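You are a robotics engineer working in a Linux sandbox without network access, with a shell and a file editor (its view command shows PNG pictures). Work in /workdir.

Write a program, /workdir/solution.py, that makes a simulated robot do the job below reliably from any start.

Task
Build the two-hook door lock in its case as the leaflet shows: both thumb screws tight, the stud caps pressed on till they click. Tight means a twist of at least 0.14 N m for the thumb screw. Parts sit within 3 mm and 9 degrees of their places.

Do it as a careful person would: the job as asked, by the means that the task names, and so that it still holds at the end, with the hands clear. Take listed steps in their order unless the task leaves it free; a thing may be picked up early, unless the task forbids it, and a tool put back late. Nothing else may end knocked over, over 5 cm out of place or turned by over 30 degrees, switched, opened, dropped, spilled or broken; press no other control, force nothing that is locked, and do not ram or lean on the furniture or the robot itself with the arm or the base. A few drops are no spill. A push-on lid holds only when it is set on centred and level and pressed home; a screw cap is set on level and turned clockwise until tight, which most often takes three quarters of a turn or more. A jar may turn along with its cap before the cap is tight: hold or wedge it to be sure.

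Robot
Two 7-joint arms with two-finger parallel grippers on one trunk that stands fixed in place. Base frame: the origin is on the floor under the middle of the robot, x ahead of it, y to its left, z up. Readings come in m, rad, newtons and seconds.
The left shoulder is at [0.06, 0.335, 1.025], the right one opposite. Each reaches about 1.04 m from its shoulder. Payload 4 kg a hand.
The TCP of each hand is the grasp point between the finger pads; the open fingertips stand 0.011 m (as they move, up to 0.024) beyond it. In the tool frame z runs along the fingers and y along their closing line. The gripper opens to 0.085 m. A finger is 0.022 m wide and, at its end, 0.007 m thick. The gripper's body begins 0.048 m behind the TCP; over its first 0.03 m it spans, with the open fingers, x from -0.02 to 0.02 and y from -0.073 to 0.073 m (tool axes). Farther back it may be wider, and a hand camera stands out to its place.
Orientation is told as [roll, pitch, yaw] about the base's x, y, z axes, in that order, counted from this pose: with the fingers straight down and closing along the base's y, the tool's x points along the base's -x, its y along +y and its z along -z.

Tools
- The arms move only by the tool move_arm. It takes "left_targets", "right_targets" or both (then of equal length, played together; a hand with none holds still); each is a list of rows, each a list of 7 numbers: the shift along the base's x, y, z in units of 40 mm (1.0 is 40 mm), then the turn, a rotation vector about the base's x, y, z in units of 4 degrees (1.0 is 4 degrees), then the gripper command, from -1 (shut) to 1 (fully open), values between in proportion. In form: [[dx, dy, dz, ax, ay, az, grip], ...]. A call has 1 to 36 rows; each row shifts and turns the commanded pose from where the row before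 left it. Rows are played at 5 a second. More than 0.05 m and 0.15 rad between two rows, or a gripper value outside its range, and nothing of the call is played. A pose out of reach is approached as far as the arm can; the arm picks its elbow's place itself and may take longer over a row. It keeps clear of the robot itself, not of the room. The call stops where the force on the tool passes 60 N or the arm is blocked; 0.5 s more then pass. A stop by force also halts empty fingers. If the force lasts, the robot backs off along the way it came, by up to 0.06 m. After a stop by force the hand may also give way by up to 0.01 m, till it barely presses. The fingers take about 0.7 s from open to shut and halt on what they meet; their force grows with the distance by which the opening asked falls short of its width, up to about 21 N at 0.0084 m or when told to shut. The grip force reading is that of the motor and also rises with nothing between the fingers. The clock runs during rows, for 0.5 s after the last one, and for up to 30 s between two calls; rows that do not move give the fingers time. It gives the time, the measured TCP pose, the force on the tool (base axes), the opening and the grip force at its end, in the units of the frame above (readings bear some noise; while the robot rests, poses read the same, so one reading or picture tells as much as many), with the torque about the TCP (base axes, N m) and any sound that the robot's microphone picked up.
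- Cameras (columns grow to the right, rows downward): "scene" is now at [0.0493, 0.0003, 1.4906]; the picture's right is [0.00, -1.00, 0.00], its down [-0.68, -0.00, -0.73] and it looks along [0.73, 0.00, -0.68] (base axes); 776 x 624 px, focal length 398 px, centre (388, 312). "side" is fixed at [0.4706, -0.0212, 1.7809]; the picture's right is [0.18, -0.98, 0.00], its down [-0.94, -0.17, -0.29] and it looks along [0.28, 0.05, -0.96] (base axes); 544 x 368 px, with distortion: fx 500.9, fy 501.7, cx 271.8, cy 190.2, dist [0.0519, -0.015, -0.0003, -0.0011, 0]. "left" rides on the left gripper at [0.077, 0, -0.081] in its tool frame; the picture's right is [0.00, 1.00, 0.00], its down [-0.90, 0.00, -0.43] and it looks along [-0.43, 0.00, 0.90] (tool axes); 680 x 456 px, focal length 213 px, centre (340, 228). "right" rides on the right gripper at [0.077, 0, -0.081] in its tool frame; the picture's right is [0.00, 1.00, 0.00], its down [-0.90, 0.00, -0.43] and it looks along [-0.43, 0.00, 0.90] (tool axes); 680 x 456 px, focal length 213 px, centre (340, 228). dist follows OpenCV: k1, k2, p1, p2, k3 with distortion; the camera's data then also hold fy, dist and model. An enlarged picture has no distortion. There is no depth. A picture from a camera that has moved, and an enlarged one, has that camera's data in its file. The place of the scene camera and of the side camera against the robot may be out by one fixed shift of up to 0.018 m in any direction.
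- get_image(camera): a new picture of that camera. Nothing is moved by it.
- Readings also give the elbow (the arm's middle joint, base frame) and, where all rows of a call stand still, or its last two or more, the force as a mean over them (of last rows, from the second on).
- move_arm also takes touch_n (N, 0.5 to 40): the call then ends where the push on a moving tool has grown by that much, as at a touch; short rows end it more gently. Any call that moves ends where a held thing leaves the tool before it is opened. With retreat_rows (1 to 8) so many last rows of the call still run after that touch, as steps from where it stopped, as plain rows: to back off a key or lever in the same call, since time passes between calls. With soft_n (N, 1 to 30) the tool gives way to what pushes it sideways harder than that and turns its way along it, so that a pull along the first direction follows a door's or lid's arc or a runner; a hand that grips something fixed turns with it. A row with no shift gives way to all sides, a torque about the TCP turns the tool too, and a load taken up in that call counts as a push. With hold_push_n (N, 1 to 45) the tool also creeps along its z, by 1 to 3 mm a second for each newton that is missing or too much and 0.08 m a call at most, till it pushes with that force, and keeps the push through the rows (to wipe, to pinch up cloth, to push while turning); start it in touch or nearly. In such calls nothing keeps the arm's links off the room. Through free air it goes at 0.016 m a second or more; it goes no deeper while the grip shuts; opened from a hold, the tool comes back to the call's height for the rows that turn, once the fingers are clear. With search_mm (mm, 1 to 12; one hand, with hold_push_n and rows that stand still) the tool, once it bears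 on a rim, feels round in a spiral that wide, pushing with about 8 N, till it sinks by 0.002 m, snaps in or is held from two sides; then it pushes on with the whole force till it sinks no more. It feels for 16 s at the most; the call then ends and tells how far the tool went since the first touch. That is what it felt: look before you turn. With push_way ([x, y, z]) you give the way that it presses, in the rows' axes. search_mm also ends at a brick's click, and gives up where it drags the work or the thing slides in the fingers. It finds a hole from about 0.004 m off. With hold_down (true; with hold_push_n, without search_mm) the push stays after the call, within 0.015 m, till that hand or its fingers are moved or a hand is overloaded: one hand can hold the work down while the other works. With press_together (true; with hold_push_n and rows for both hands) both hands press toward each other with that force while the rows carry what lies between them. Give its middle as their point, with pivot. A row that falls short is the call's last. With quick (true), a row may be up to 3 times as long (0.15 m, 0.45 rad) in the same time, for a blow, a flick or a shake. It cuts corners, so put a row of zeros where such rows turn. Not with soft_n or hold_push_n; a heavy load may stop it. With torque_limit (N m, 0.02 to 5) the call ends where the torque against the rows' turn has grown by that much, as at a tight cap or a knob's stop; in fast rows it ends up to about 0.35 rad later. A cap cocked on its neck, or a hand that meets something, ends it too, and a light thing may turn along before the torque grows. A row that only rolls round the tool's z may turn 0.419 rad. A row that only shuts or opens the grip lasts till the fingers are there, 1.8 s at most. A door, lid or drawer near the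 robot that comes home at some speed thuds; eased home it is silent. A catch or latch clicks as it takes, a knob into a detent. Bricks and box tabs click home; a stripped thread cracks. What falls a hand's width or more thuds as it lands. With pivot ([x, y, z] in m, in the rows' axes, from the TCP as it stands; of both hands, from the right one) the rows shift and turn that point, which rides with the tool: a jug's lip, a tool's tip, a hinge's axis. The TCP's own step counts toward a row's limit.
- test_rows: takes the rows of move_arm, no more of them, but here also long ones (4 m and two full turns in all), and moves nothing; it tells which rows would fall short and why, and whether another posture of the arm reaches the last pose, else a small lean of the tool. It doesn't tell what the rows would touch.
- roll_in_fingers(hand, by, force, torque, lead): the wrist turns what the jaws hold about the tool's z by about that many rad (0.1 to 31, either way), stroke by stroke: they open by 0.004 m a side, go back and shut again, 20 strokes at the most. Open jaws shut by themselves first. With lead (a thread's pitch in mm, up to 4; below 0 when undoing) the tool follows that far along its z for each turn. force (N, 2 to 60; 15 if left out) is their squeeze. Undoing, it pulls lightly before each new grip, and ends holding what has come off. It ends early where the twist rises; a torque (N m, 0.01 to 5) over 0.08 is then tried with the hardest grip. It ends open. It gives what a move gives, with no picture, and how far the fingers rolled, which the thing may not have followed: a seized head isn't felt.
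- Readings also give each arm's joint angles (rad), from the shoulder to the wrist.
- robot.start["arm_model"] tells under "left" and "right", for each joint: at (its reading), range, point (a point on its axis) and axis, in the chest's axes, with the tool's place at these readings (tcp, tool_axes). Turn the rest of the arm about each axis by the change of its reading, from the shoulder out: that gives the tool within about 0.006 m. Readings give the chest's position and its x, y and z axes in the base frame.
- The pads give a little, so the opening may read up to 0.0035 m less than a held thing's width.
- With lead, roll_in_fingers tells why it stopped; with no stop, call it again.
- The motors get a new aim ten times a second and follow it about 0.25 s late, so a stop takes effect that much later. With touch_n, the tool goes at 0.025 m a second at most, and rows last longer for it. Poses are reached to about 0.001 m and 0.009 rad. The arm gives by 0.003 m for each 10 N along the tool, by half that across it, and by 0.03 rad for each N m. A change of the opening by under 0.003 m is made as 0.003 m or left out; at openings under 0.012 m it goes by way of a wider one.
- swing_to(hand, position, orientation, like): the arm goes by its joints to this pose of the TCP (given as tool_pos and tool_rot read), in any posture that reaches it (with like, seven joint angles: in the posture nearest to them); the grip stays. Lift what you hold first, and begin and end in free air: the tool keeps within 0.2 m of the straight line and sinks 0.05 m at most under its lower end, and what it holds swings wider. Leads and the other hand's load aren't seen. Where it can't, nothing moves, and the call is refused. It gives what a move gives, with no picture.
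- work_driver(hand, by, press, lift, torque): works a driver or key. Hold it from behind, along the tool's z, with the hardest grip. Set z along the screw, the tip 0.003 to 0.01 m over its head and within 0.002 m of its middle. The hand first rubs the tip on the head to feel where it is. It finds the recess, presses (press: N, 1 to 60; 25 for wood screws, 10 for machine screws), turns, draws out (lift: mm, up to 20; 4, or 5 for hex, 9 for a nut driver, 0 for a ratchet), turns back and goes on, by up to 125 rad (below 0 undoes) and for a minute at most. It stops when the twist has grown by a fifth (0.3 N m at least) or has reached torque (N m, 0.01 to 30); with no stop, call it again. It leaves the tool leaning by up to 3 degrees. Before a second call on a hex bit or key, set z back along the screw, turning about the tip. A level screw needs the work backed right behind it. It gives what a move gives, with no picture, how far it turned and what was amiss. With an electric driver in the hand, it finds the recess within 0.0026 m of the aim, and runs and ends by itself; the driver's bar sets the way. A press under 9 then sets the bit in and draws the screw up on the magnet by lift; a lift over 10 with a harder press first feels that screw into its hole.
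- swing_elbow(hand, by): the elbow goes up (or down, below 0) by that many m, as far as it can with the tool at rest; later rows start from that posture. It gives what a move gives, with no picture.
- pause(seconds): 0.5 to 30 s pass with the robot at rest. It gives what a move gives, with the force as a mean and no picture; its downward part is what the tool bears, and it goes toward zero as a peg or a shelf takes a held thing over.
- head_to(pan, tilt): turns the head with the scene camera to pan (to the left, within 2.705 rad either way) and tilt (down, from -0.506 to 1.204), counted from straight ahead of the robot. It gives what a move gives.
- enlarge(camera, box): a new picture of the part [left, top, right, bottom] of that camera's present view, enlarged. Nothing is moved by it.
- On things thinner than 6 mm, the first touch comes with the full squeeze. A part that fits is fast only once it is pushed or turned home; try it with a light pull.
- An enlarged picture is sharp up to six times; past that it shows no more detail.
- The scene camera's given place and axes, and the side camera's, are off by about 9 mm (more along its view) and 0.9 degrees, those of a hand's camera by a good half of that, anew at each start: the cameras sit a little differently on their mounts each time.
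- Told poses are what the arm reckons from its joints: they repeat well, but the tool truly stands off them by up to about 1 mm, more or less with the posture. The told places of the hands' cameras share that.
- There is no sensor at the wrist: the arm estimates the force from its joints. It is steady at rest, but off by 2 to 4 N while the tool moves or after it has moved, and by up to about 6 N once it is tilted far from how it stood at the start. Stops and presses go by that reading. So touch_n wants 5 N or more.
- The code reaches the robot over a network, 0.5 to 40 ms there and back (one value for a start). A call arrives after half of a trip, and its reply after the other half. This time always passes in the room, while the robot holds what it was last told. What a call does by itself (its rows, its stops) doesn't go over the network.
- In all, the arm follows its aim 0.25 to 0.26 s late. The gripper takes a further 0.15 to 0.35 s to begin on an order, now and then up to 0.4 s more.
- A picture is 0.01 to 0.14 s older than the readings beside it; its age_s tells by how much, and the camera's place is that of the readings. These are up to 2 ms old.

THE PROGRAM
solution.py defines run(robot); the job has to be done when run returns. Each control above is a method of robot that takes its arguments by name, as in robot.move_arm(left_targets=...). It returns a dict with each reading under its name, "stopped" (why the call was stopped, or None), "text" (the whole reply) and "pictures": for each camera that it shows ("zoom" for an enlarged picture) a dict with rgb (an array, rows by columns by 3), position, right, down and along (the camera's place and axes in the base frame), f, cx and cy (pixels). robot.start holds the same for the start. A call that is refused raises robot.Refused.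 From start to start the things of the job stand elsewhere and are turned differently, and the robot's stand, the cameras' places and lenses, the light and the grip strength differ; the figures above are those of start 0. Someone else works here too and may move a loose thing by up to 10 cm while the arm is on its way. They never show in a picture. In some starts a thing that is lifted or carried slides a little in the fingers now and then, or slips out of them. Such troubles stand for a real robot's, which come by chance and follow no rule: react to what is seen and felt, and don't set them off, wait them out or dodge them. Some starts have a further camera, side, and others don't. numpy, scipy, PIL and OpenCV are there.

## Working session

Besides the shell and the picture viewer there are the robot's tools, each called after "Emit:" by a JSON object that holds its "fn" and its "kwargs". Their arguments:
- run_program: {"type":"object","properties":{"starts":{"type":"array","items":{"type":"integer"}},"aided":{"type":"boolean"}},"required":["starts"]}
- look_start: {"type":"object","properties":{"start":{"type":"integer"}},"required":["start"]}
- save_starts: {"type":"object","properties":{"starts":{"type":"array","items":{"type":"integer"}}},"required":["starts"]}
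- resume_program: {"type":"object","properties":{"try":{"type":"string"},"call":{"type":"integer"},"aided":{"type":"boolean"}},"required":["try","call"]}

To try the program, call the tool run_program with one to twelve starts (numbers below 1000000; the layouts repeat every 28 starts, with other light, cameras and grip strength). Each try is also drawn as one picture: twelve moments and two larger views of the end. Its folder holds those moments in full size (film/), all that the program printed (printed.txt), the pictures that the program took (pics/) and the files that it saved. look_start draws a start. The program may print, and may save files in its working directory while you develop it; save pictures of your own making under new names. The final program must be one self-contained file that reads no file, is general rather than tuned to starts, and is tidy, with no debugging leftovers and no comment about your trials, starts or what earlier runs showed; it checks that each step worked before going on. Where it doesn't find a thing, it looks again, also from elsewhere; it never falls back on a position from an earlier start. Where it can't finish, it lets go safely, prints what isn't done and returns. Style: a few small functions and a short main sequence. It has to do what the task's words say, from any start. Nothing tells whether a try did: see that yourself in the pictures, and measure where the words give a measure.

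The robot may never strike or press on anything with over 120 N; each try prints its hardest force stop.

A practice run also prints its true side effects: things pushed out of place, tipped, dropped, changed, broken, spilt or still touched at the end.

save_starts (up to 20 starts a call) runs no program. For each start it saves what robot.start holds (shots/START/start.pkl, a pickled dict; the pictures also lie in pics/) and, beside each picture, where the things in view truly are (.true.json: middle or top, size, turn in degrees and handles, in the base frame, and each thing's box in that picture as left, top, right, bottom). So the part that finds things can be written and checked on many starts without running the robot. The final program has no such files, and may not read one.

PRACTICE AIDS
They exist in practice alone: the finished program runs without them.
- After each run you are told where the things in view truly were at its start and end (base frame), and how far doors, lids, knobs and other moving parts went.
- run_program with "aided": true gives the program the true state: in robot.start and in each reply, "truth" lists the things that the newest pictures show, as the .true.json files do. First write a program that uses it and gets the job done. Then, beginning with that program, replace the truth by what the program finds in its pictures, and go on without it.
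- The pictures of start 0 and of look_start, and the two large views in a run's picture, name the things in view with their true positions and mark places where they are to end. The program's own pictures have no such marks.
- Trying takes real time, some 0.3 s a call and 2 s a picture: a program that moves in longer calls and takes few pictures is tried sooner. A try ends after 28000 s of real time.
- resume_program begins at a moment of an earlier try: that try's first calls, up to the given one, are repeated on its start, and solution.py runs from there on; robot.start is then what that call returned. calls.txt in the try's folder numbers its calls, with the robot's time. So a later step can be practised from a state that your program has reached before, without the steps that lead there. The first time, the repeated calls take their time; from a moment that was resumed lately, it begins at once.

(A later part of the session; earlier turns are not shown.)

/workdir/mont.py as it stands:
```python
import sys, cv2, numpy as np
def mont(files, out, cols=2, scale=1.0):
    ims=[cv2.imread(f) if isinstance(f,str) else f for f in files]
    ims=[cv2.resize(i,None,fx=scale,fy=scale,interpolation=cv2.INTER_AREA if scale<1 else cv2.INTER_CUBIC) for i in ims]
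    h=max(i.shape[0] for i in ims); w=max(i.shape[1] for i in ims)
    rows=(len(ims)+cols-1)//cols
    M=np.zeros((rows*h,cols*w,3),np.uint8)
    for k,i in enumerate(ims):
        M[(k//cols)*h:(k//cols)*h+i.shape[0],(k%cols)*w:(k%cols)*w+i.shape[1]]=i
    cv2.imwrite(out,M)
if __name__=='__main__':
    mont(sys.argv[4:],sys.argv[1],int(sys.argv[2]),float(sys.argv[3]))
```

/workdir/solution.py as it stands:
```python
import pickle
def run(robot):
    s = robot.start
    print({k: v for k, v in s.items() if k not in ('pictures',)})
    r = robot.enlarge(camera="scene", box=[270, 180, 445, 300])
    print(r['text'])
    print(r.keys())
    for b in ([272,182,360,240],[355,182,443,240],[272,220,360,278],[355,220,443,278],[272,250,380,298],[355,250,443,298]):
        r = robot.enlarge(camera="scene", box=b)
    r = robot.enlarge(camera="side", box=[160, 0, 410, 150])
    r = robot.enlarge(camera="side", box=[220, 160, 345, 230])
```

View /workdir/tmp/a.png

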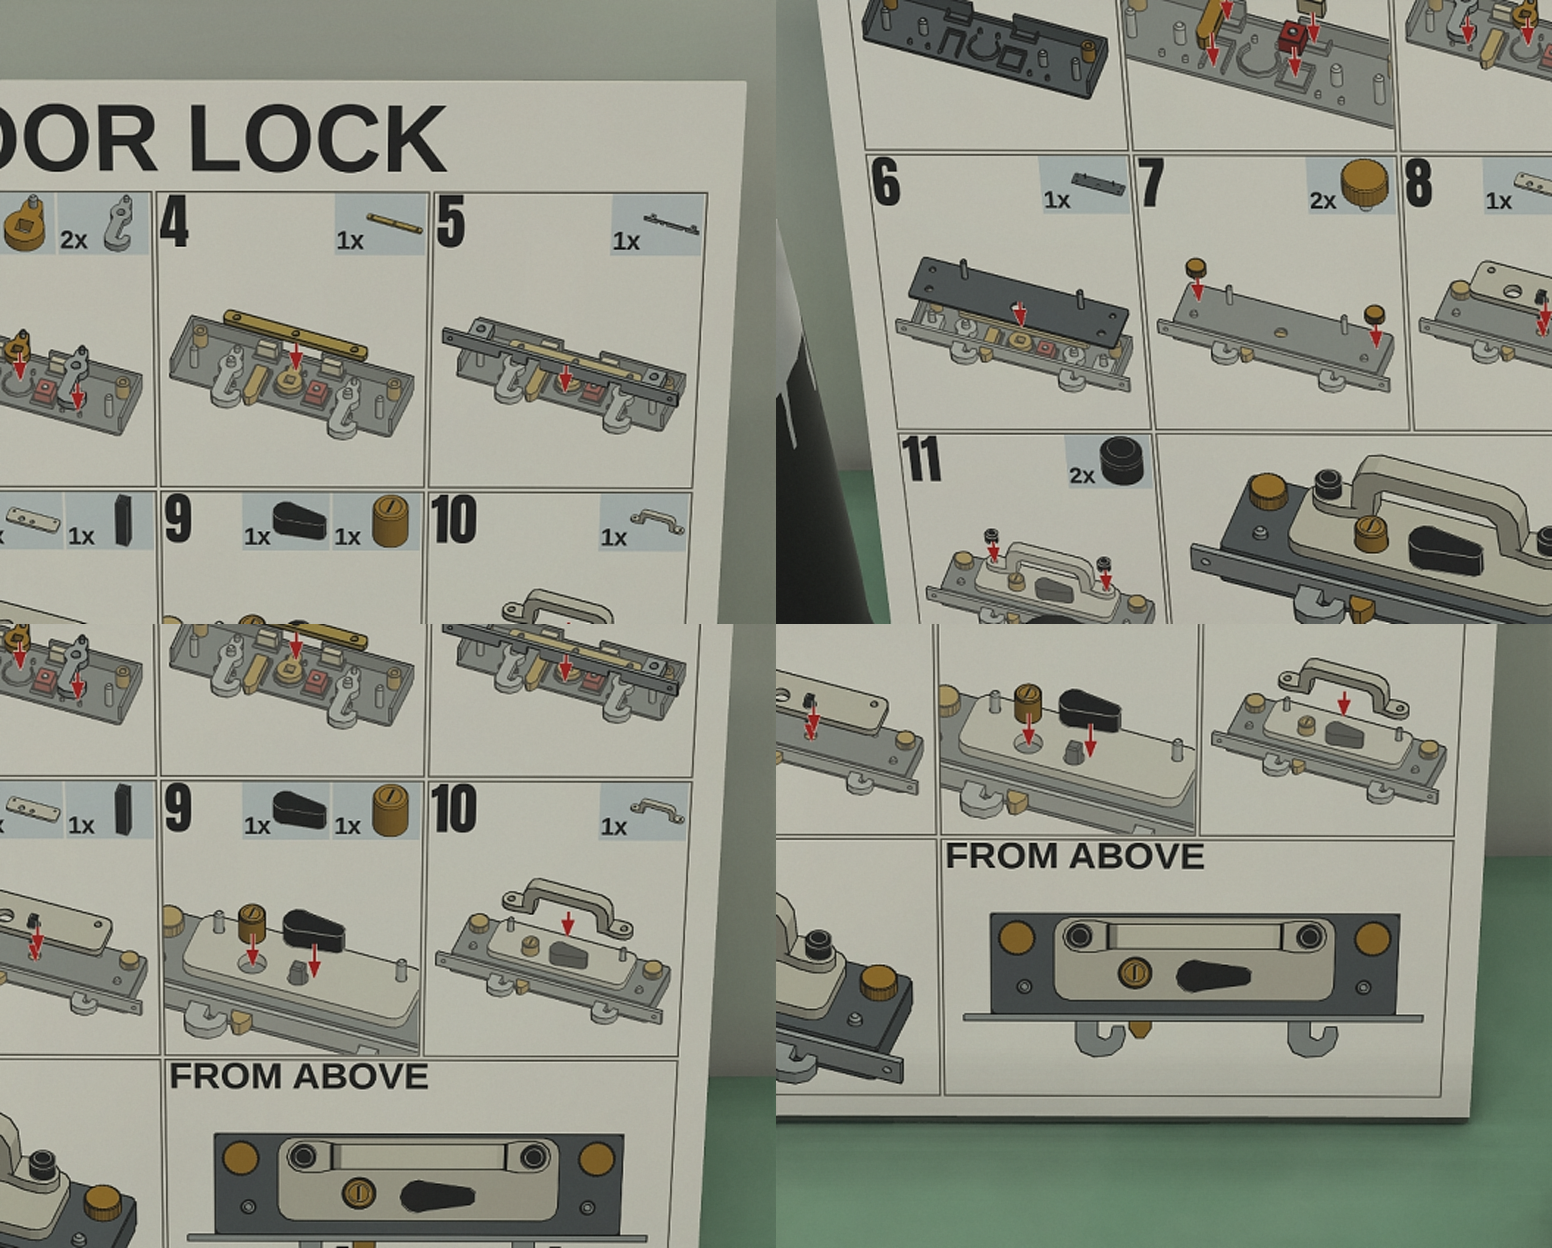

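View /workdir/tmp/b.png

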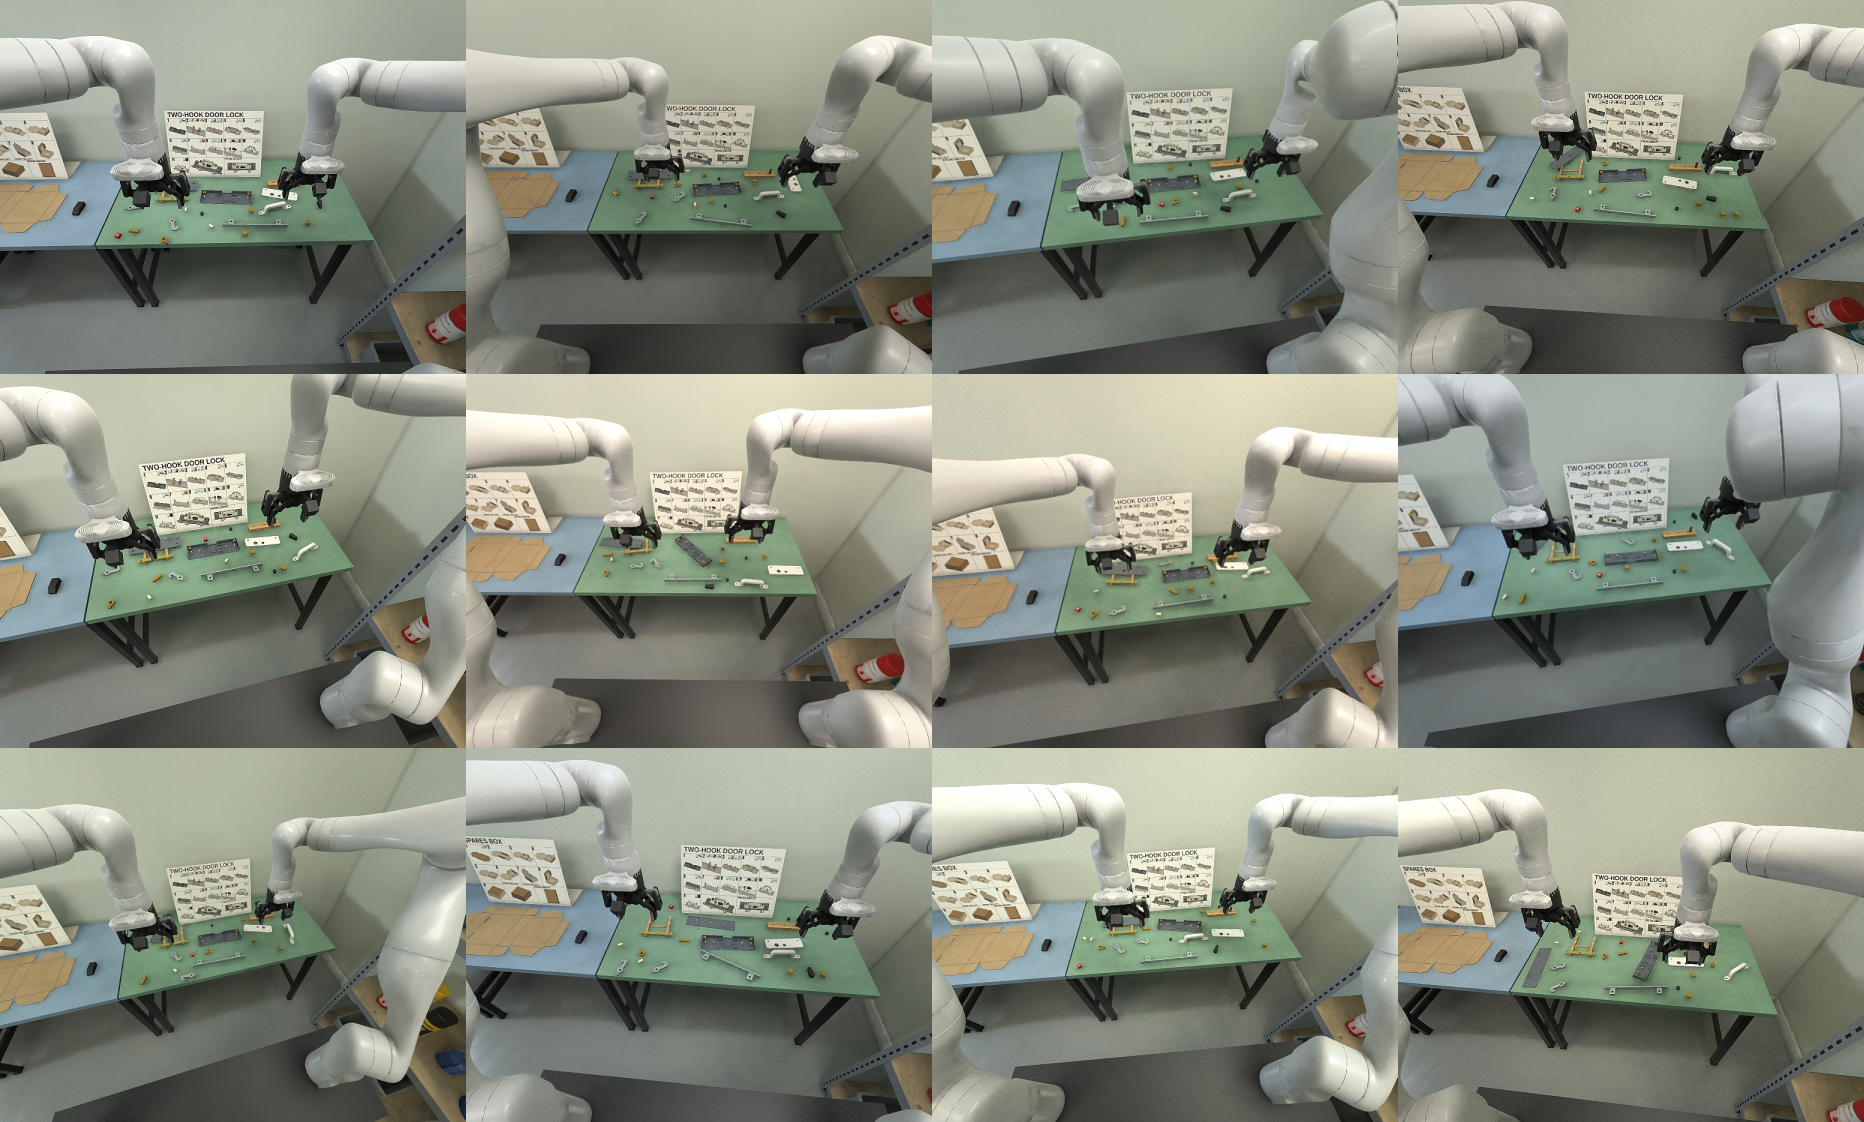

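```bash
cd /workdir; python3 - <<'EOF'
import json, glob, collections
T=collections.defaultdict(list)
for s in range(14):
    seen=set()
    for f in glob.glob(f'shots/{s}/pics/*.true.json'):
        for t in json.load(open(f))['things']:
            k=(t['name'],tuple(t['centre']))
            if k in seen: continue
            seen.add(k); T[t['name']].append((s,t))
for n,l in T.items():
    print(n,l[0][1]['size'],set(tuple(t['foot_top_z']) for s,t in l), set(t['tilt'] for s,t in l), set(k for s,t in l for k in t))
    print('   ',' '.join(f"{s}:({t['centre'][0]:.2f},{t['centre'][1]:.2f},{t['yaw']:.0f})" for s,t in l))
EOF
```

```text
lock case [0.22, 0.062, 0.029] {(0.74, 0.769)} {0} {'centre', 'yaw', 'tilt', 'box', 'name', 'foot_top_z', 'size'}
    0:(0.75,0.01,-94) 1:(0.69,-0.09,-86) 2:(0.70,-0.15,-90) 3:(0.72,0.09,-83) 4:(0.70,-0.10,-90) 5:(0.72,0.04,41) 6:(0.69,-0.20,-88) 7:(0.68,-0.12,89) 8:(0.69,-0.13,-91) 9:(0.67,-0.06,-88) 10:(0.71,-0.13,-100) 11:(0.69,-0.01,162) 12:(0.67,0.03,91) 13:(0.69,-0.06,109)
lock hook [0.032, 0.07, 0.017] {(0.74, 0.757)} {0} {'centre', 'yaw', 'tilt', 'box', 'name', 'foot_top_z', 'size'}
    0:(0.62,0.21,-76) 0:(0.71,0.40,4) 1:(0.53,0.24,54) 1:(0.65,0.08,36) 2:(0.63,0.23,-171) 2:(0.63,0.07,-172) 3:(0.62,-0.01,6) 3:(0.60,0.38,93) 4:(0.59,0.06,135) 4:(0.68,0.32,7) 5:(0.63,0.21,124) 5:(0.62,0.30,-5) 6:(0.78,-0.11,10) 6:(0.54,0.11,13) 7:(0.63,0.11,-65) 7:(0.78,-0.12,-49) 8:(0.50,0.04,176) 8:(0.63,0.09,-61) 9:(0.53,0.20,35) 9:(0.52,0.35,73) 10:(0.64,0.06,-21) 10:(0.60,0.17,-55) 11:(0.62,0.39,20) 11:(0.52,0.34,-146) 12:(0.61,0.36,-88) 12:(0.57,0.21,173) 13:(0.88,0.21,-90) 13:(0.53,0.38,168)
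guide block [0.018, 0.008, 0.016] {(0.74, 0.756)} {0} {'centre', 'yaw', 'tilt', 'box', 'name', 'foot_top_z', 'size'}
    0:(0.60,0.07,54) 0:(0.68,0.17,-177) 1:(0.81,0.05,85) 1:(0.60,0.01,-9) 2:(0.64,-0.02,-42) 2:(0.63,-0.23,59) 3:(0.56,0.45,-103) 3:(0.61,0.22,11) 4:(0.52,0.17,35) 4:(0.62,-0.14,143) 5:(0.88,0.26,-117) 5:(0.65,0.42,-162) 6:(0.64,0.20,106) 6:(0.50,-0.05,-93) 7:(0.54,0.35,157) 7:(0.66,0.27,156) 8:(0.54,0.10,-140) 8:(0.73,0.26,51) 9:(0.62,0.38,123) 9:(0.55,0.28,129) 10:(0.67,0.34,51) 10:(0.66,0.30,-17) 11:(0.84,0.35,95) 11:(0.75,0.44,-99) 12:(0.82,0.40,179) 12:(0.60,-0.08,-61) 13:(0.63,0.16,-43) 13:(0.61,0.34,-18)
drive hub [0.024, 0.035, 0.017] {(0.74, 0.757)} {0} {'centre', 'yaw', 'tilt', 'box', 'name', 'foot_top_z', 'size'}
    0:(0.54,0.23,137) 1:(0.72,0.09,-179) 2:(0.61,-0.14,50) 3:(0.80,0.18,-37) 4:(0.52,0.30,79) 5:(0.57,0.42,117) 6:(0.53,0.20,76) 7:(0.67,0.04,-17) 8:(0.62,-0.06,36) 9:(0.59,0.29,-59) 10:(0.61,0.25,167) 11:(0.69,0.19,85) 12:(0.65,0.42,175) 13:(0.50,0.10,-179)
strike plunger [0.012, 0.042, 0.011] {(0.74, 0.751)} {0} {'centre', 'yaw', 'tilt', 'box', 'name', 'foot_top_z', 'size'}
    0:(0.59,0.36,170) 1:(0.67,0.38,137) 2:(0.54,0.06,-99) 3:(0.64,0.17,57) 4:(0.60,0.14,-144) 5:(0.69,0.45,-169) 6:(0.60,-0.13,145) 7:(0.53,0.29,80) 8:(0.54,0.24,64) 9:(0.67,0.13,-177) 10:(0.71,0.04,180) 11:(0.72,0.11,21) 12:(0.58,0.30,-138) 13:(0.59,0.25,-79)
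detent block [0.016, 0.018, 0.014] {(0.74, 0.754)} {0} {'centre', 'yaw', 'tilt', 'box', 'name', 'foot_top_z', 'size'}
    0:(0.56,0.41,-107) 1:(0.65,0.20,115) 2:(0.60,-0.09,154) 3:(0.52,0.25,-108) 4:(0.77,-0.08,-89) 5:(0.75,0.23,178) 6:(0.56,0.27,-32) 7:(0.60,0.01,-123) 8:(0.62,0.02,-62) 9:(0.88,0.22,146) 10:(0.52,0.33,-142) 11:(0.79,0.13,-90) 12:(0.78,0.02,17) 13:(0.62,0.30,25)
drive bar [0.14, 0.013, 0.006] {(0.75, 0.756)} {0} {'centre', 'yaw', 'tilt', 'box', 'name', 'foot_top_z', 'size'}
    0:(0.74,0.24,-90) 1:(0.71,0.23,-88) 2:(0.70,0.10,-101) 3:(0.69,0.33,-86) 4:(0.70,0.14,-89) 5:(0.70,0.31,-81) 6:(0.68,0.09,-99) 7:(0.70,0.16,-91) 8:(0.70,0.10,-90) 9:(0.69,0.25,-89) 10:(0.69,0.16,-90) 11:(0.70,0.30,-90) 12:(0.70,0.24,-96) 13:(0.70,0.20,-90)
faceplate [0.25, 0.03, 0.018] {(0.74, 0.758)} {0} {'centre', 'yaw', 'tilt', 'box', 'name', 'foot_top_z', 'size'}
    0:(0.61,-0.10,-92) 1:(0.52,-0.10,-99) 2:(0.54,-0.13,-91) 3:(0.53,0.06,-94) 4:(0.56,-0.15,90) 5:(0.55,0.03,-89) 6:(0.55,-0.16,-88) 7:(0.55,-0.10,-90) 8:(0.56,-0.10,-92) 9:(0.55,-0.06,65) 10:(0.53,-0.06,-88) 11:(0.53,0.03,96) 12:(0.56,0.01,-93) 13:(0.57,-0.00,-95)
lock cover [0.22, 0.058, 0.028] {(0.74, 0.768), (0.74, 0.783), (0.75, 0.778), (0.74, 0.78), (0.74, 0.782)} {0, 3, 4, 12} {'centre', 'yaw', 'tilt', 'box', 'name', 'foot_top_z', 'size'}
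    0:(0.82,0.25,90) 1:(0.78,0.23,-88) 2:(0.75,0.20,-88) 3:(0.84,0.36,-32) 4:(0.78,0.14,-89) 5:(0.77,0.41,-97) 6:(0.76,0.08,-99) 7:(0.85,0.25,149) 8:(0.85,0.16,-20) 9:(0.79,0.02,85) 10:(0.77,0.16,-90) 11:(0.61,0.47,4) 12:(0.78,0.24,-96) 13:(0.78,0.20,-90)
square spindle [0.008, 0.008, 0.043] {(0.744, 0.787)} {0} {'centre', 'yaw', 'tilt', 'box', 'name', 'foot_top_z', 'size'}
    0:(0.83,-0.30,-90) 1:(0.79,-0.35,-90) 2:(0.79,-0.46,-90) 3:(0.79,-0.26,-90) 4:(0.79,-0.41,-90) 5:(0.79,-0.26,-90) 6:(0.79,-0.46,-90) 7:(0.79,-0.41,-90) 8:(0.79,-0.46,-90) 9:(0.79,-0.35,-90) 10:(0.79,-0.41,-90) 11:(0.79,-0.26,-90) 12:(0.79,-0.30,-90) 13:(0.79,-0.35,-90)
backplate [0.152, 0.048, 0.009] {(0.74, 0.749)} {0} {'centre', 'yaw', 'tilt', 'box', 'name', 'foot_top_z', 'size'}
    0:(0.77,-0.22,-104) 1:(0.75,-0.46,-1) 2:(0.72,-0.39,-86) 3:(0.69,-0.17,79) 4:(0.69,-0.32,-96) 5:(0.60,-0.38,-91) 6:(0.72,-0.43,-96) 7:(0.71,-0.36,-92) 8:(0.70,-0.35,71) 9:(0.69,-0.29,-83) 10:(0.65,-0.35,-97) 11:(0.69,-0.17,-88) 12:(0.66,-0.19,-72) 13:(0.70,-0.31,-93)
key cylinder [0.017, 0.017, 0.022] {(0.74, 0.762)} {0} {'centre', 'yaw', 'tilt', 'box', 'name', 'foot_top_z', 'size'}
    0:(0.60,-0.31,158) 1:(0.78,-0.03,39) 2:(0.83,-0.53,-129) 3:(0.58,-0.24,-153) 4:(0.84,-0.41,9) 5:(0.73,-0.11,45) 6:(0.63,-0.31,171) 7:(0.76,-0.23,-80) 8:(0.62,-0.30,63) 9:(0.54,-0.41,97) 10:(0.55,-0.50,-42) 11:(0.68,-0.29,-87) 12:(0.74,-0.16,73) 13:(0.59,-0.36,159)
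thumb lever [0.04, 0.019, 0.016] {(0.74, 0.756)} {0} {'centre', 'yaw', 'tilt', 'box', 'name', 'foot_top_z', 'size'}
    0:(0.70,-0.38,175) 1:(0.55,-0.35,51) 2:(0.55,-0.33,70) 3:(0.61,-0.30,78) 4:(0.69,-0.46,-144) 5:(0.51,-0.04,87) 6:(0.87,-0.43,109) 7:(0.90,-0.47,-164) 8:(0.90,-0.43,-112) 9:(0.55,-0.36,9) 10:(0.55,-0.28,-30) 11:(0.84,-0.20,80) 12:(0.52,-0.42,86) 13:(0.61,-0.24,-65)
pull handle [0.142, 0.018, 0.042] {(0.74, 0.782)} {0} {'centre', 'yaw', 'tilt', 'box', 'name', 'foot_top_z', 'size'}
    0:(0.68,-0.19,105) 1:(0.64,-0.32,-84) 2:(0.59,-0.40,-85) 3:(0.76,-0.37,-91) 4:(0.59,-0.48,-68) 5:(0.52,-0.22,84) 6:(0.65,-0.52,-84) 7:(0.67,-0.50,-147) 8:(0.62,-0.50,172) 9:(0.62,-0.27,-86) 10:(0.62,-0.18,-87) 11:(0.66,-0.38,-53) 12:(0.68,-0.38,102) 13:(0.59,-0.48,-156)
```

```bash
cd /workdir; mkdir -p dev; cat > dev/exlib.py <<'EOF'
import numpy as np, time, pickle, os, sys
from scipy.spatial.transform import Rotation as Rot
R0=np.diag([-1.,1,-1])
def rz(a): return Rot.from_euler('z',a,degrees=True).as_matrix()
def ry(a): return Rot.from_euler('y',a,degrees=True).as_matrix()
def rx(a): return Rot.from_euler('x',a,degrees=True).as_matrix()
def tool(yaw,tilt=0,roll=0): return rz(yaw)@ry(tilt)@rx(roll)@R0
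LOG=[]
class H:
    def __init__(s,robot,side):
        s.r=robot; s.side=side; s.grip=1.0; s.upd(robot.start); s.yaw=0; s.tilt=0; s.roll=0
    def upd(s,r):
        s.last=r
        s.p=np.array(r[s.side+'_tool_pos']); s.R=Rot.from_euler('xyz',r[s.side+'_tool_rot']).as_matrix()@R0
        s.q=np.array(r[s.side+'_joint angles']); s.f=np.array(r[s.side+'_force']); s.open=r[s.side+'_opening']
    def rows(s,rows,**k):
        r=s.r.move_arm(**{s.side+'_targets':[list(map(float,x)) for x in rows]},**k); s.upd(r)
        if r['stopped']: print('STOP',r['stopped'])
        return r
    def go(s,p,yaw=None,tilt=None,roll=0,grip=None,step=0.04,**k):
        yaw=s.yaw if yaw is None else yaw; tilt=s.tilt if tilt is None else tilt
        if grip is not None: s.grip=grip
        p=np.array(p,float)
        n=int(max(1,np.ceil(np.linalg.norm(p-s.p)/step),np.ceil((abs(yaw-s.yaw)+abs(tilt-s.tilt)+abs(roll-s.roll))/7.5)))
        rows=[];Rp=s.R
        for i in range(1,n+1):
            R=tool(s.yaw+(yaw-s.yaw)*i/n,s.tilt+(tilt-s.tilt)*i/n,s.roll+(roll-s.roll)*i/n)
            rows.append([*((p-s.p)/n/0.04),*(Rot.from_matrix(R@Rp.T).as_rotvec(degrees=True)/4),s.grip]); Rp=R
        for i in range(0,n,36): r=s.rows(rows[i:i+36],**k)
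        s.yaw,s.tilt,s.roll=yaw,tilt,roll
        print(s.side,'go',p.round(3),yaw,tilt,'err mm',((s.p-p)*1e3).round(1),'deg',Rot.from_matrix(s.R@tool(yaw,tilt,roll).T).as_rotvec(degrees=True).round(2),'q',s.q,'t',r['time_s'])
        return r
    def campos(s,c,yaw,tilt=0,roll=0):
        return s.go(np.array(c)-tool(yaw,tilt,roll)@np.array([.077,0,-.081]),yaw,tilt,roll)
    def cam(s):
        c=s.p+s.R@np.array([.077,0,-.081]); a=np.radians(25.5)
        return c,np.array([s.R@[0,1,0],s.R@[-np.cos(a),0,-np.sin(a)],s.R@[-np.sin(a),0,np.cos(a)]])
    def shot(s,tag,P=None,zoom=1):
        if P is None: pic=s.r.get_image(camera=s.side)['pictures'][s.side]
        else:
            c,M=s.cam(); v=M@(np.array(P)-c); u=213.1*v[:2]/v[2]+[340,228]
            h=np.array([340,228])/zoom; u=np.clip(u,h,np.array([680,456])-h)
            pic=s.r.enlarge(camera=s.side,box=[int(round(x)) for x in (*(u-h),*(u+h))])['pictures']['zoom']
        LOG.append(dict(tag=tag,side=s.side,p=s.p.copy(),R=s.R.copy(),q=s.q.copy(),open=s.open,pic=pic))
        return pic
def dump(): pickle.dump(LOG,open('log.pkl','wb'))
EOF
cat > dev/ex1.py <<'EOF'
def run(robot):
    print(os.getcwd(), os.listdir('.'), sys.version, os.cpu_count())
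    L,R=H(robot,'left'),H(robot,'right')
    t=time.time()
    r=R.go([0.5,-0.25,1.0]); print(r['text']); print(r.keys(), r['pictures'].keys(), time.time()-t)
    t=time.time()
    r=R.rows([[0,0,0,0,0,0,1]]); print(R.p, time.time()-t)
    r=R.rows([[0.25,0,0,0,0,0,1]]); print(R.p, time.time()-t)
    r=R.rows([[0,0,0,0,0,0,1]]); print(R.p, time.time()-t)
    print(robot.test_rows(right_targets=[[7,0,-6,0,0,0,1]])['text'])
    print(robot.test_rows(right_targets=[[0,0,0,0,0,20,1]])['text'])
    print(robot.test_rows(right_targets=[[0,0,0,0,0,-20,1]]))
    t=time.time()
    robot.enlarge(camera='scene',box=[440,220,620,360]); print(time.time()-t)
    L.go([0.4,0.45,1.05])
    c=np.array([0.752,0.008,0.745])
    for cam,yaw,tilt in (([0.66,0.0,0.93],0,0),([0.70,-0.06,0.92],-60,0),([0.73,0.05,0.92],-120,10),([0.75,0.0,0.92],-180,20),([0.80,0.0,0.90],-180,15)):
        R.campos(cam,yaw,tilt)
        t=time.time()
        R.shot('full'); R.shot('case',c,2.2)
        print(time.time()-t)
    R.campos([0.75,0.0,0.90],-180,20)
    for dy in (-0.08,-0.027,0.027,0.08): R.shot('case',c+[0,dy,0],4)
    robot.enlarge(camera='scene',box=[300,200,520,380])
    dump()
EOF
cat dev/exlib.py dev/ex1.py > solution.py
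```

```text
(no output)
```

Emit:
{"fn": "run_program", "kwargs": {"starts": [0]}}

```text
start 0: the program ran to its end; ended at 19 s after 30 calls; force stops 0; side effects: none; picture: runs/003_start0/film.png
truly, at the start (base frame, m): lock case middle [0.752, 0.008, 0.754], turned -94.0 degrees; lock hook middle [0.619, 0.213, 0.748], turned -76.0 degrees; guide block middle [0.598, 0.067, 0.748], turned 54.0 degrees; lock hook middle [0.707, 0.395, 0.748], turned 4.0 degrees; guide block middle [0.683, 0.174, 0.748], turned -177.0 degrees; drive hub middle [0.541, 0.234, 0.748], turned 137.0 degrees; strike plunger middle [0.586, 0.359, 0.745], turned 170.0 degrees; detent block middle [0.564, 0.411, 0.747], turned -107.0 degrees; drive bar middle [0.743, 0.239, 0.753], turned -90.0 degrees; faceplate middle [0.612, -0.102, 0.749], turned -92.0 degrees; lock cover middle [0.825, 0.248, 0.764], turned 90.0 degrees; square spindle middle [0.835, -0.305, 0.765], turned -90.0 degrees; backplate middle [0.767, -0.224, 0.744], turned -104.0 degrees; key cylinder middle [0.604, -0.307, 0.751], turned 158.0 degrees; thumb lever middle [0.705, -0.384, 0.748], turned 175.0 degrees; pull handle middle [0.679, -0.191, 0.761], turned 105.0 degrees
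truly, at the end (base frame, m): lock case middle [0.752, 0.008, 0.754], turned -94.0 degrees; lock hook middle [0.619, 0.213, 0.748], turned -76.0 degrees; guide block middle [0.598, 0.067, 0.748], turned 54.0 degrees; lock hook middle [0.707, 0.395, 0.748], turned 4.0 degrees; guide block middle [0.683, 0.174, 0.748], turned -177.0 degrees; drive hub middle [0.541, 0.234, 0.748], turned 137.0 degrees; strike plunger middle [0.586, 0.359, 0.745], turned 170.0 degrees; detent block middle [0.564, 0.411, 0.747], turned -107.0 degrees; drive bar middle [0.743, 0.239, 0.753], turned -90.0 degrees; faceplate middle [0.612, -0.102, 0.749], turned -92.0 degrees; lock cover middle [0.825, 0.248, 0.764], turned 90.0 degrees; square spindle middle [0.835, -0.305, 0.765], turned -90.0 degrees; backplate middle [0.767, -0.224, 0.744], turned -104.0 degrees; key cylinder middle [0.604, -0.307, 0.751], turned 158.0 degrees; thumb lever middle [0.705, -0.384, 0.748], turned 175.0 degrees; pull handle middle [0.679, -0.191, 0.761], turned 105.0 degrees

right_tool_pos: [0.5, -0.2504, 0.9997]
right_tool_rot: [0.0, 0.0, 0.0]
right_force: [0.9, 0.6, 2.3]
right_moment: [-0.01, 0.2, 0.13]
right_opening: 0.0852
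right_grasp_force: 0.1
right_joint angles: [-0.424, 0.541, -0.963, 1.531, 0.454, 1.309, 2.552]
right_elbow: [0.25, -0.4251, 1.3879]
right joints allow a turn about the tool's z of: [6.283, -1.047]
chest position: [-0.0, -0.0001, 1.0247]
chest axes: [[1.0, 0.0, 0.0], [0.0, 1.0, 0.0], [0.0, 0.0, 1.0]]
head pan, tilt: [0.002, 0.75]
dict_keys(['stopped', 'text', 'time_s', 'left_tool_pos', 'left_tool_rot', 'left_force', 'left_moment', 'left_opening', 'left_grasp_force', 'left_joint angles', 'left_elbow', 'right_tool_pos', 'right_tool_rot', 'right_force', 'right_moment', 'right_opening', 'right_grasp_force', 'right_joint angles', 'right_elbow', "right joints allow a turn about the tool's z of", 'chest position', 'chest axes', 'head pan, tilt', 'pictures']) dict_keys([]) 1.535447120666504
[ 0.5    -0.2504  0.9997] 0.7071881294250488
[ 0.5093 -0.2503  0.9994] 1.5594422817230225
[ 0.5094 -0.2503  0.9999] 2.390803098678589
every row is in reach
right hand would fall short: row 1 (row 1: joint 6, 7 at its end (1 is at the shoulder); short by 0.001 m and 0.262 rad; another posture of the arm reaches the last pose)
{'stopped': None, 'text': 'every row is in reach', 'every row is in reach': '', 'pictures': {}}
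1.1936557292938232
left go [0.4  0.45 1.05] 0 0 err mm [ 0.2 -0.1  0.7] deg [-0.17 -0.23 -0.  ] q [-1.302  0.391 -1.325  1.672  0.382  1.381  3.063] t 6.2
right go [0.737 0.    0.849] 0 0 err mm [-23.7 -25.9  13.7] deg [ 0.   -0.06  0.  ] q [ 0.433  1.374 -0.682  0.017  0.681  1.752  2.698] t 9.2
1.4720752239227295
right go [ 0.738 -0.127  0.839] -60 0 err mm [-0.1  0.7  0.7] deg [-0.21  0.01 -0.28] q [ 0.197  1.262 -0.59   0.403  0.562  1.541  1.672] t 11.3
1.8923120498657227
right go [ 0.699 -0.003  0.827] -120 10 err mm [ 0.8 -0.3 -0.2] deg [-0.06 -0.16  0.28] q [ 0.265  1.138 -0.529  0.764  0.417  1.168  0.442] t 14.0
1.5092356204986572
right go [ 0.705 -0.     0.818] -180 20 err mm [-0.6  0.8  0.4] deg [-0.11 -0.23  0.05] q [ 0.511  0.998 -0.089  1.054  0.358  0.815 -0.757] t 16.6
1.6649506092071533
right go [ 0.747 -0.     0.802] -180 15 err mm [-0.5 -0.8 -0.7] deg [ 0.22  0.39 -0.15] q [ 0.452  1.185 -0.15   0.661  0.29   1.086 -0.606] t 17.7
1.3657350540161133
right go [ 0.705 -0.     0.798] -180 20 err mm [0.2 0.  0.6] deg [-0.16  0.    0.26] q [ 0.504  1.028 -0.099  1.059  0.377  0.789 -0.77 ] t 18.8
```

```bash
cd /workdir; d=$(ls -d runs/* | tail -1); ls $d $d/pics | tr '\n' ' '; cat $d/printed.txt
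```

```text
runs/003_start0: calls.txt film film.png log.pkl pics printed.txt solution.py  runs/003_start0/pics: 000_left.json 000_left.png 000_right.json 000_right.png 000_scene.json 000_scene.png 000_side.json 000_side.png 008_zoom.json 008_zoom.png 012_right.json 012_right.png 013_zoom.json 013_zoom.png 016_right.json 016_right.png 017_zoom.json 017_zoom.png 019_right.json 019_right.png 020_zoom.json 020_zoom.png 023_right.json 023_right.png 024_zoom.json 024_zoom.png 026_right.json 026_right.png 027_zoom.json 027_zoom.png 029_zoom.json 029_zoom.png 030_zoom.json 030_zoom.png 031_zoom.json 031_zoom.png 032_zoom.json 032_zoom.png 033_zoom.json 033_zoom.png /workdir/runs/003_start0 ['.link', 'solution.py', 'printed.txt', 'pics'] 3.13.15 (main, Aug  5 2026, 12:25:43) [GCC 15.3.0] 2
right go [ 0.5  -0.25  1.  ] 0 0 err mm [ 0.  -0.4 -0.3] deg [0. 0. 0.] q [-0.424  0.541 -0.963  1.531  0.454  1.309  2.552] t 1.4
time_s: 1.4
left_tool_pos: [0.4312, 0.16, 1.0646]
left_tool_rot: [0.0, 0.0, 0.0]
left_force: [0.1, 0.0, 0.5]
left_moment: [0.07, 0.03, -0.01]
left_opening: 0.0852
left_grasp_force: 0.0
left_joint angles: [-0.082, 0.311, -0.698, 1.504, 0.201, 1.398, 2.513]
left_elbow: [0.1838, 0.3472, 1.427]
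right_tool_pos: [0.5, -0.2504, 0.9997]
right_tool_rot: [0.0, 0.0, 0.0]
right_force: [0.9, 0.6, 2.3]
right_moment: [-0.01, 0.2, 0.13]
right_opening: 0.0852
right_grasp_force: 0.1
right_joint angles: [-0.424, 0.541, -0.963, 1.531, 0.454, 1.309, 2.552]
right_elbow: [0.25, -0.4251, 1.3879]
right joints allow a turn about the tool's z of: [6.283, -1.047]
chest position: [-0.0, -0.0001, 1.0247]
chest axes: [[1.0, 0.0, 0.0], [0.0, 1.0, 0.0], [0.0, 0.0, 1.0]]
head pan, tilt: [0.002, 0.75]
dict_keys(['stopped', 'text', 'time_s', 'left_tool_pos', 'left_tool_rot', 'left_force', 'left_moment', 'left_opening', 'left_grasp_force', 'left_joint angles', 'left_elbow', 'right_tool_pos', 'right_tool_rot', 'right_force', 'right_moment', 'right_opening', 'right_grasp_force', 'right_joint angles', 'right_elbow', "right joints allow a turn about the tool's z of", 'chest position', 'chest axes', 'head pan, tilt', 'pictures']) dict_keys([]) 1.535447120666504
[ 0.5    -0.2504  0.9997] 0.7071881294250488
[ 0.5093 -0.2503  0.9994] 1.5594422817230225
[ 0.5094 -0.2503  0.9999] 2.390803098678589
every row is in reach
right hand would fall short: row 1 (row 1: joint 6, 7 at its end (1 is at the shoulder); short by 0.001 m and 0.262 rad; another posture of the arm reaches the last pose)
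{'stopped': None, 'text': 'every row is in reach', 'every row is in reach': '', 'pictures': {}}
1.1936557292938232
left go [0.4  0.45 1.05] 0 0 err mm [ 0.2 -0.1  0.7] deg [-0.17 -0.23 -0.  ] q [-1.302  0.391 -1.325  1.672  0.382  1.381  3.063] t 6.2
right go [0.737 0.    0.849] 0 0 err mm [-23.7 -25.9  13.7] deg [ 0.   -0.06  0.  ] q [ 0.433  1.374 -0.682  0.017  0.681  1.752  2.698] t 9.2
1.4720752239227295
right go [ 0.738 -0.127  0.839] -60 0 err mm [-0.1  0.7  0.7] deg [-0.21  0.01 -0.28] q [ 0.197  1.262 -0.59   0.403  0.562  1.541  1.672] t 11.3
1.8923120498657227
right go [ 0.699 -0.003  0.827] -120 10 err mm [ 0.8 -0.3 -0.2] deg [-0.06 -0.16  0.28] q [ 0.265  1.138 -0.529  0.764  0.417  1.168  0.442] t 14.0
1.5092356204986572
right go [ 0.705 -0.     0.818] -180 20 err mm [-0.6  0.8  0.4] deg [-0.11 -0.23  0.05] q [ 0.511  0.998 -0.089  1.054  0.358  0.815 -0.757] t 16.6
1.6649506092071533
right go [ 0.747 -0.     0.802] -180 15 err mm [-0.5 -0.8 -0.7] deg [ 0.22  0.39 -0.15] q [ 0.452  1.185 -0.15   0.661  0.29   1.086 -0.606] t 17.7
1.3657350540161133
right go [ 0.705 -0.     0.798] -180 20 err mm [0.2 0.  0.6] deg [-0.16  0.    0.26] q [ 0.504  1.028 -0.099  1.059  0.377  0.789 -0.77 ] t 18.8
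```

```bash
cd /workdir; p=runs/003_start0/pics; python3 mont.py tmp/a.png 2 1 $p/012_right.png $p/013_zoom.png $p/026_right.png $p/027_zoom.png;  python3 mont.py tmp/b.png 2 1 $p/029_zoom.png $p/030_zoom.png $p/031_zoom.png $p/032_zoom.png; python3 mont.py tmp/c.png 2 1 $p/008_zoom.png $p/033_zoom.png; cat $p/030_zoom.json
```

```text
{"position": [0.7493, 0.0011, 0.9009], "right": [0.0029, -1.0, 0.0036], "down": [-0.9953, -0.0025, 0.0969], "along": [-0.0969, -0.0038, -0.9953], "f": 852.3, "cx": 236.0, "cy": 320.0, "age_s": 0.049}
```

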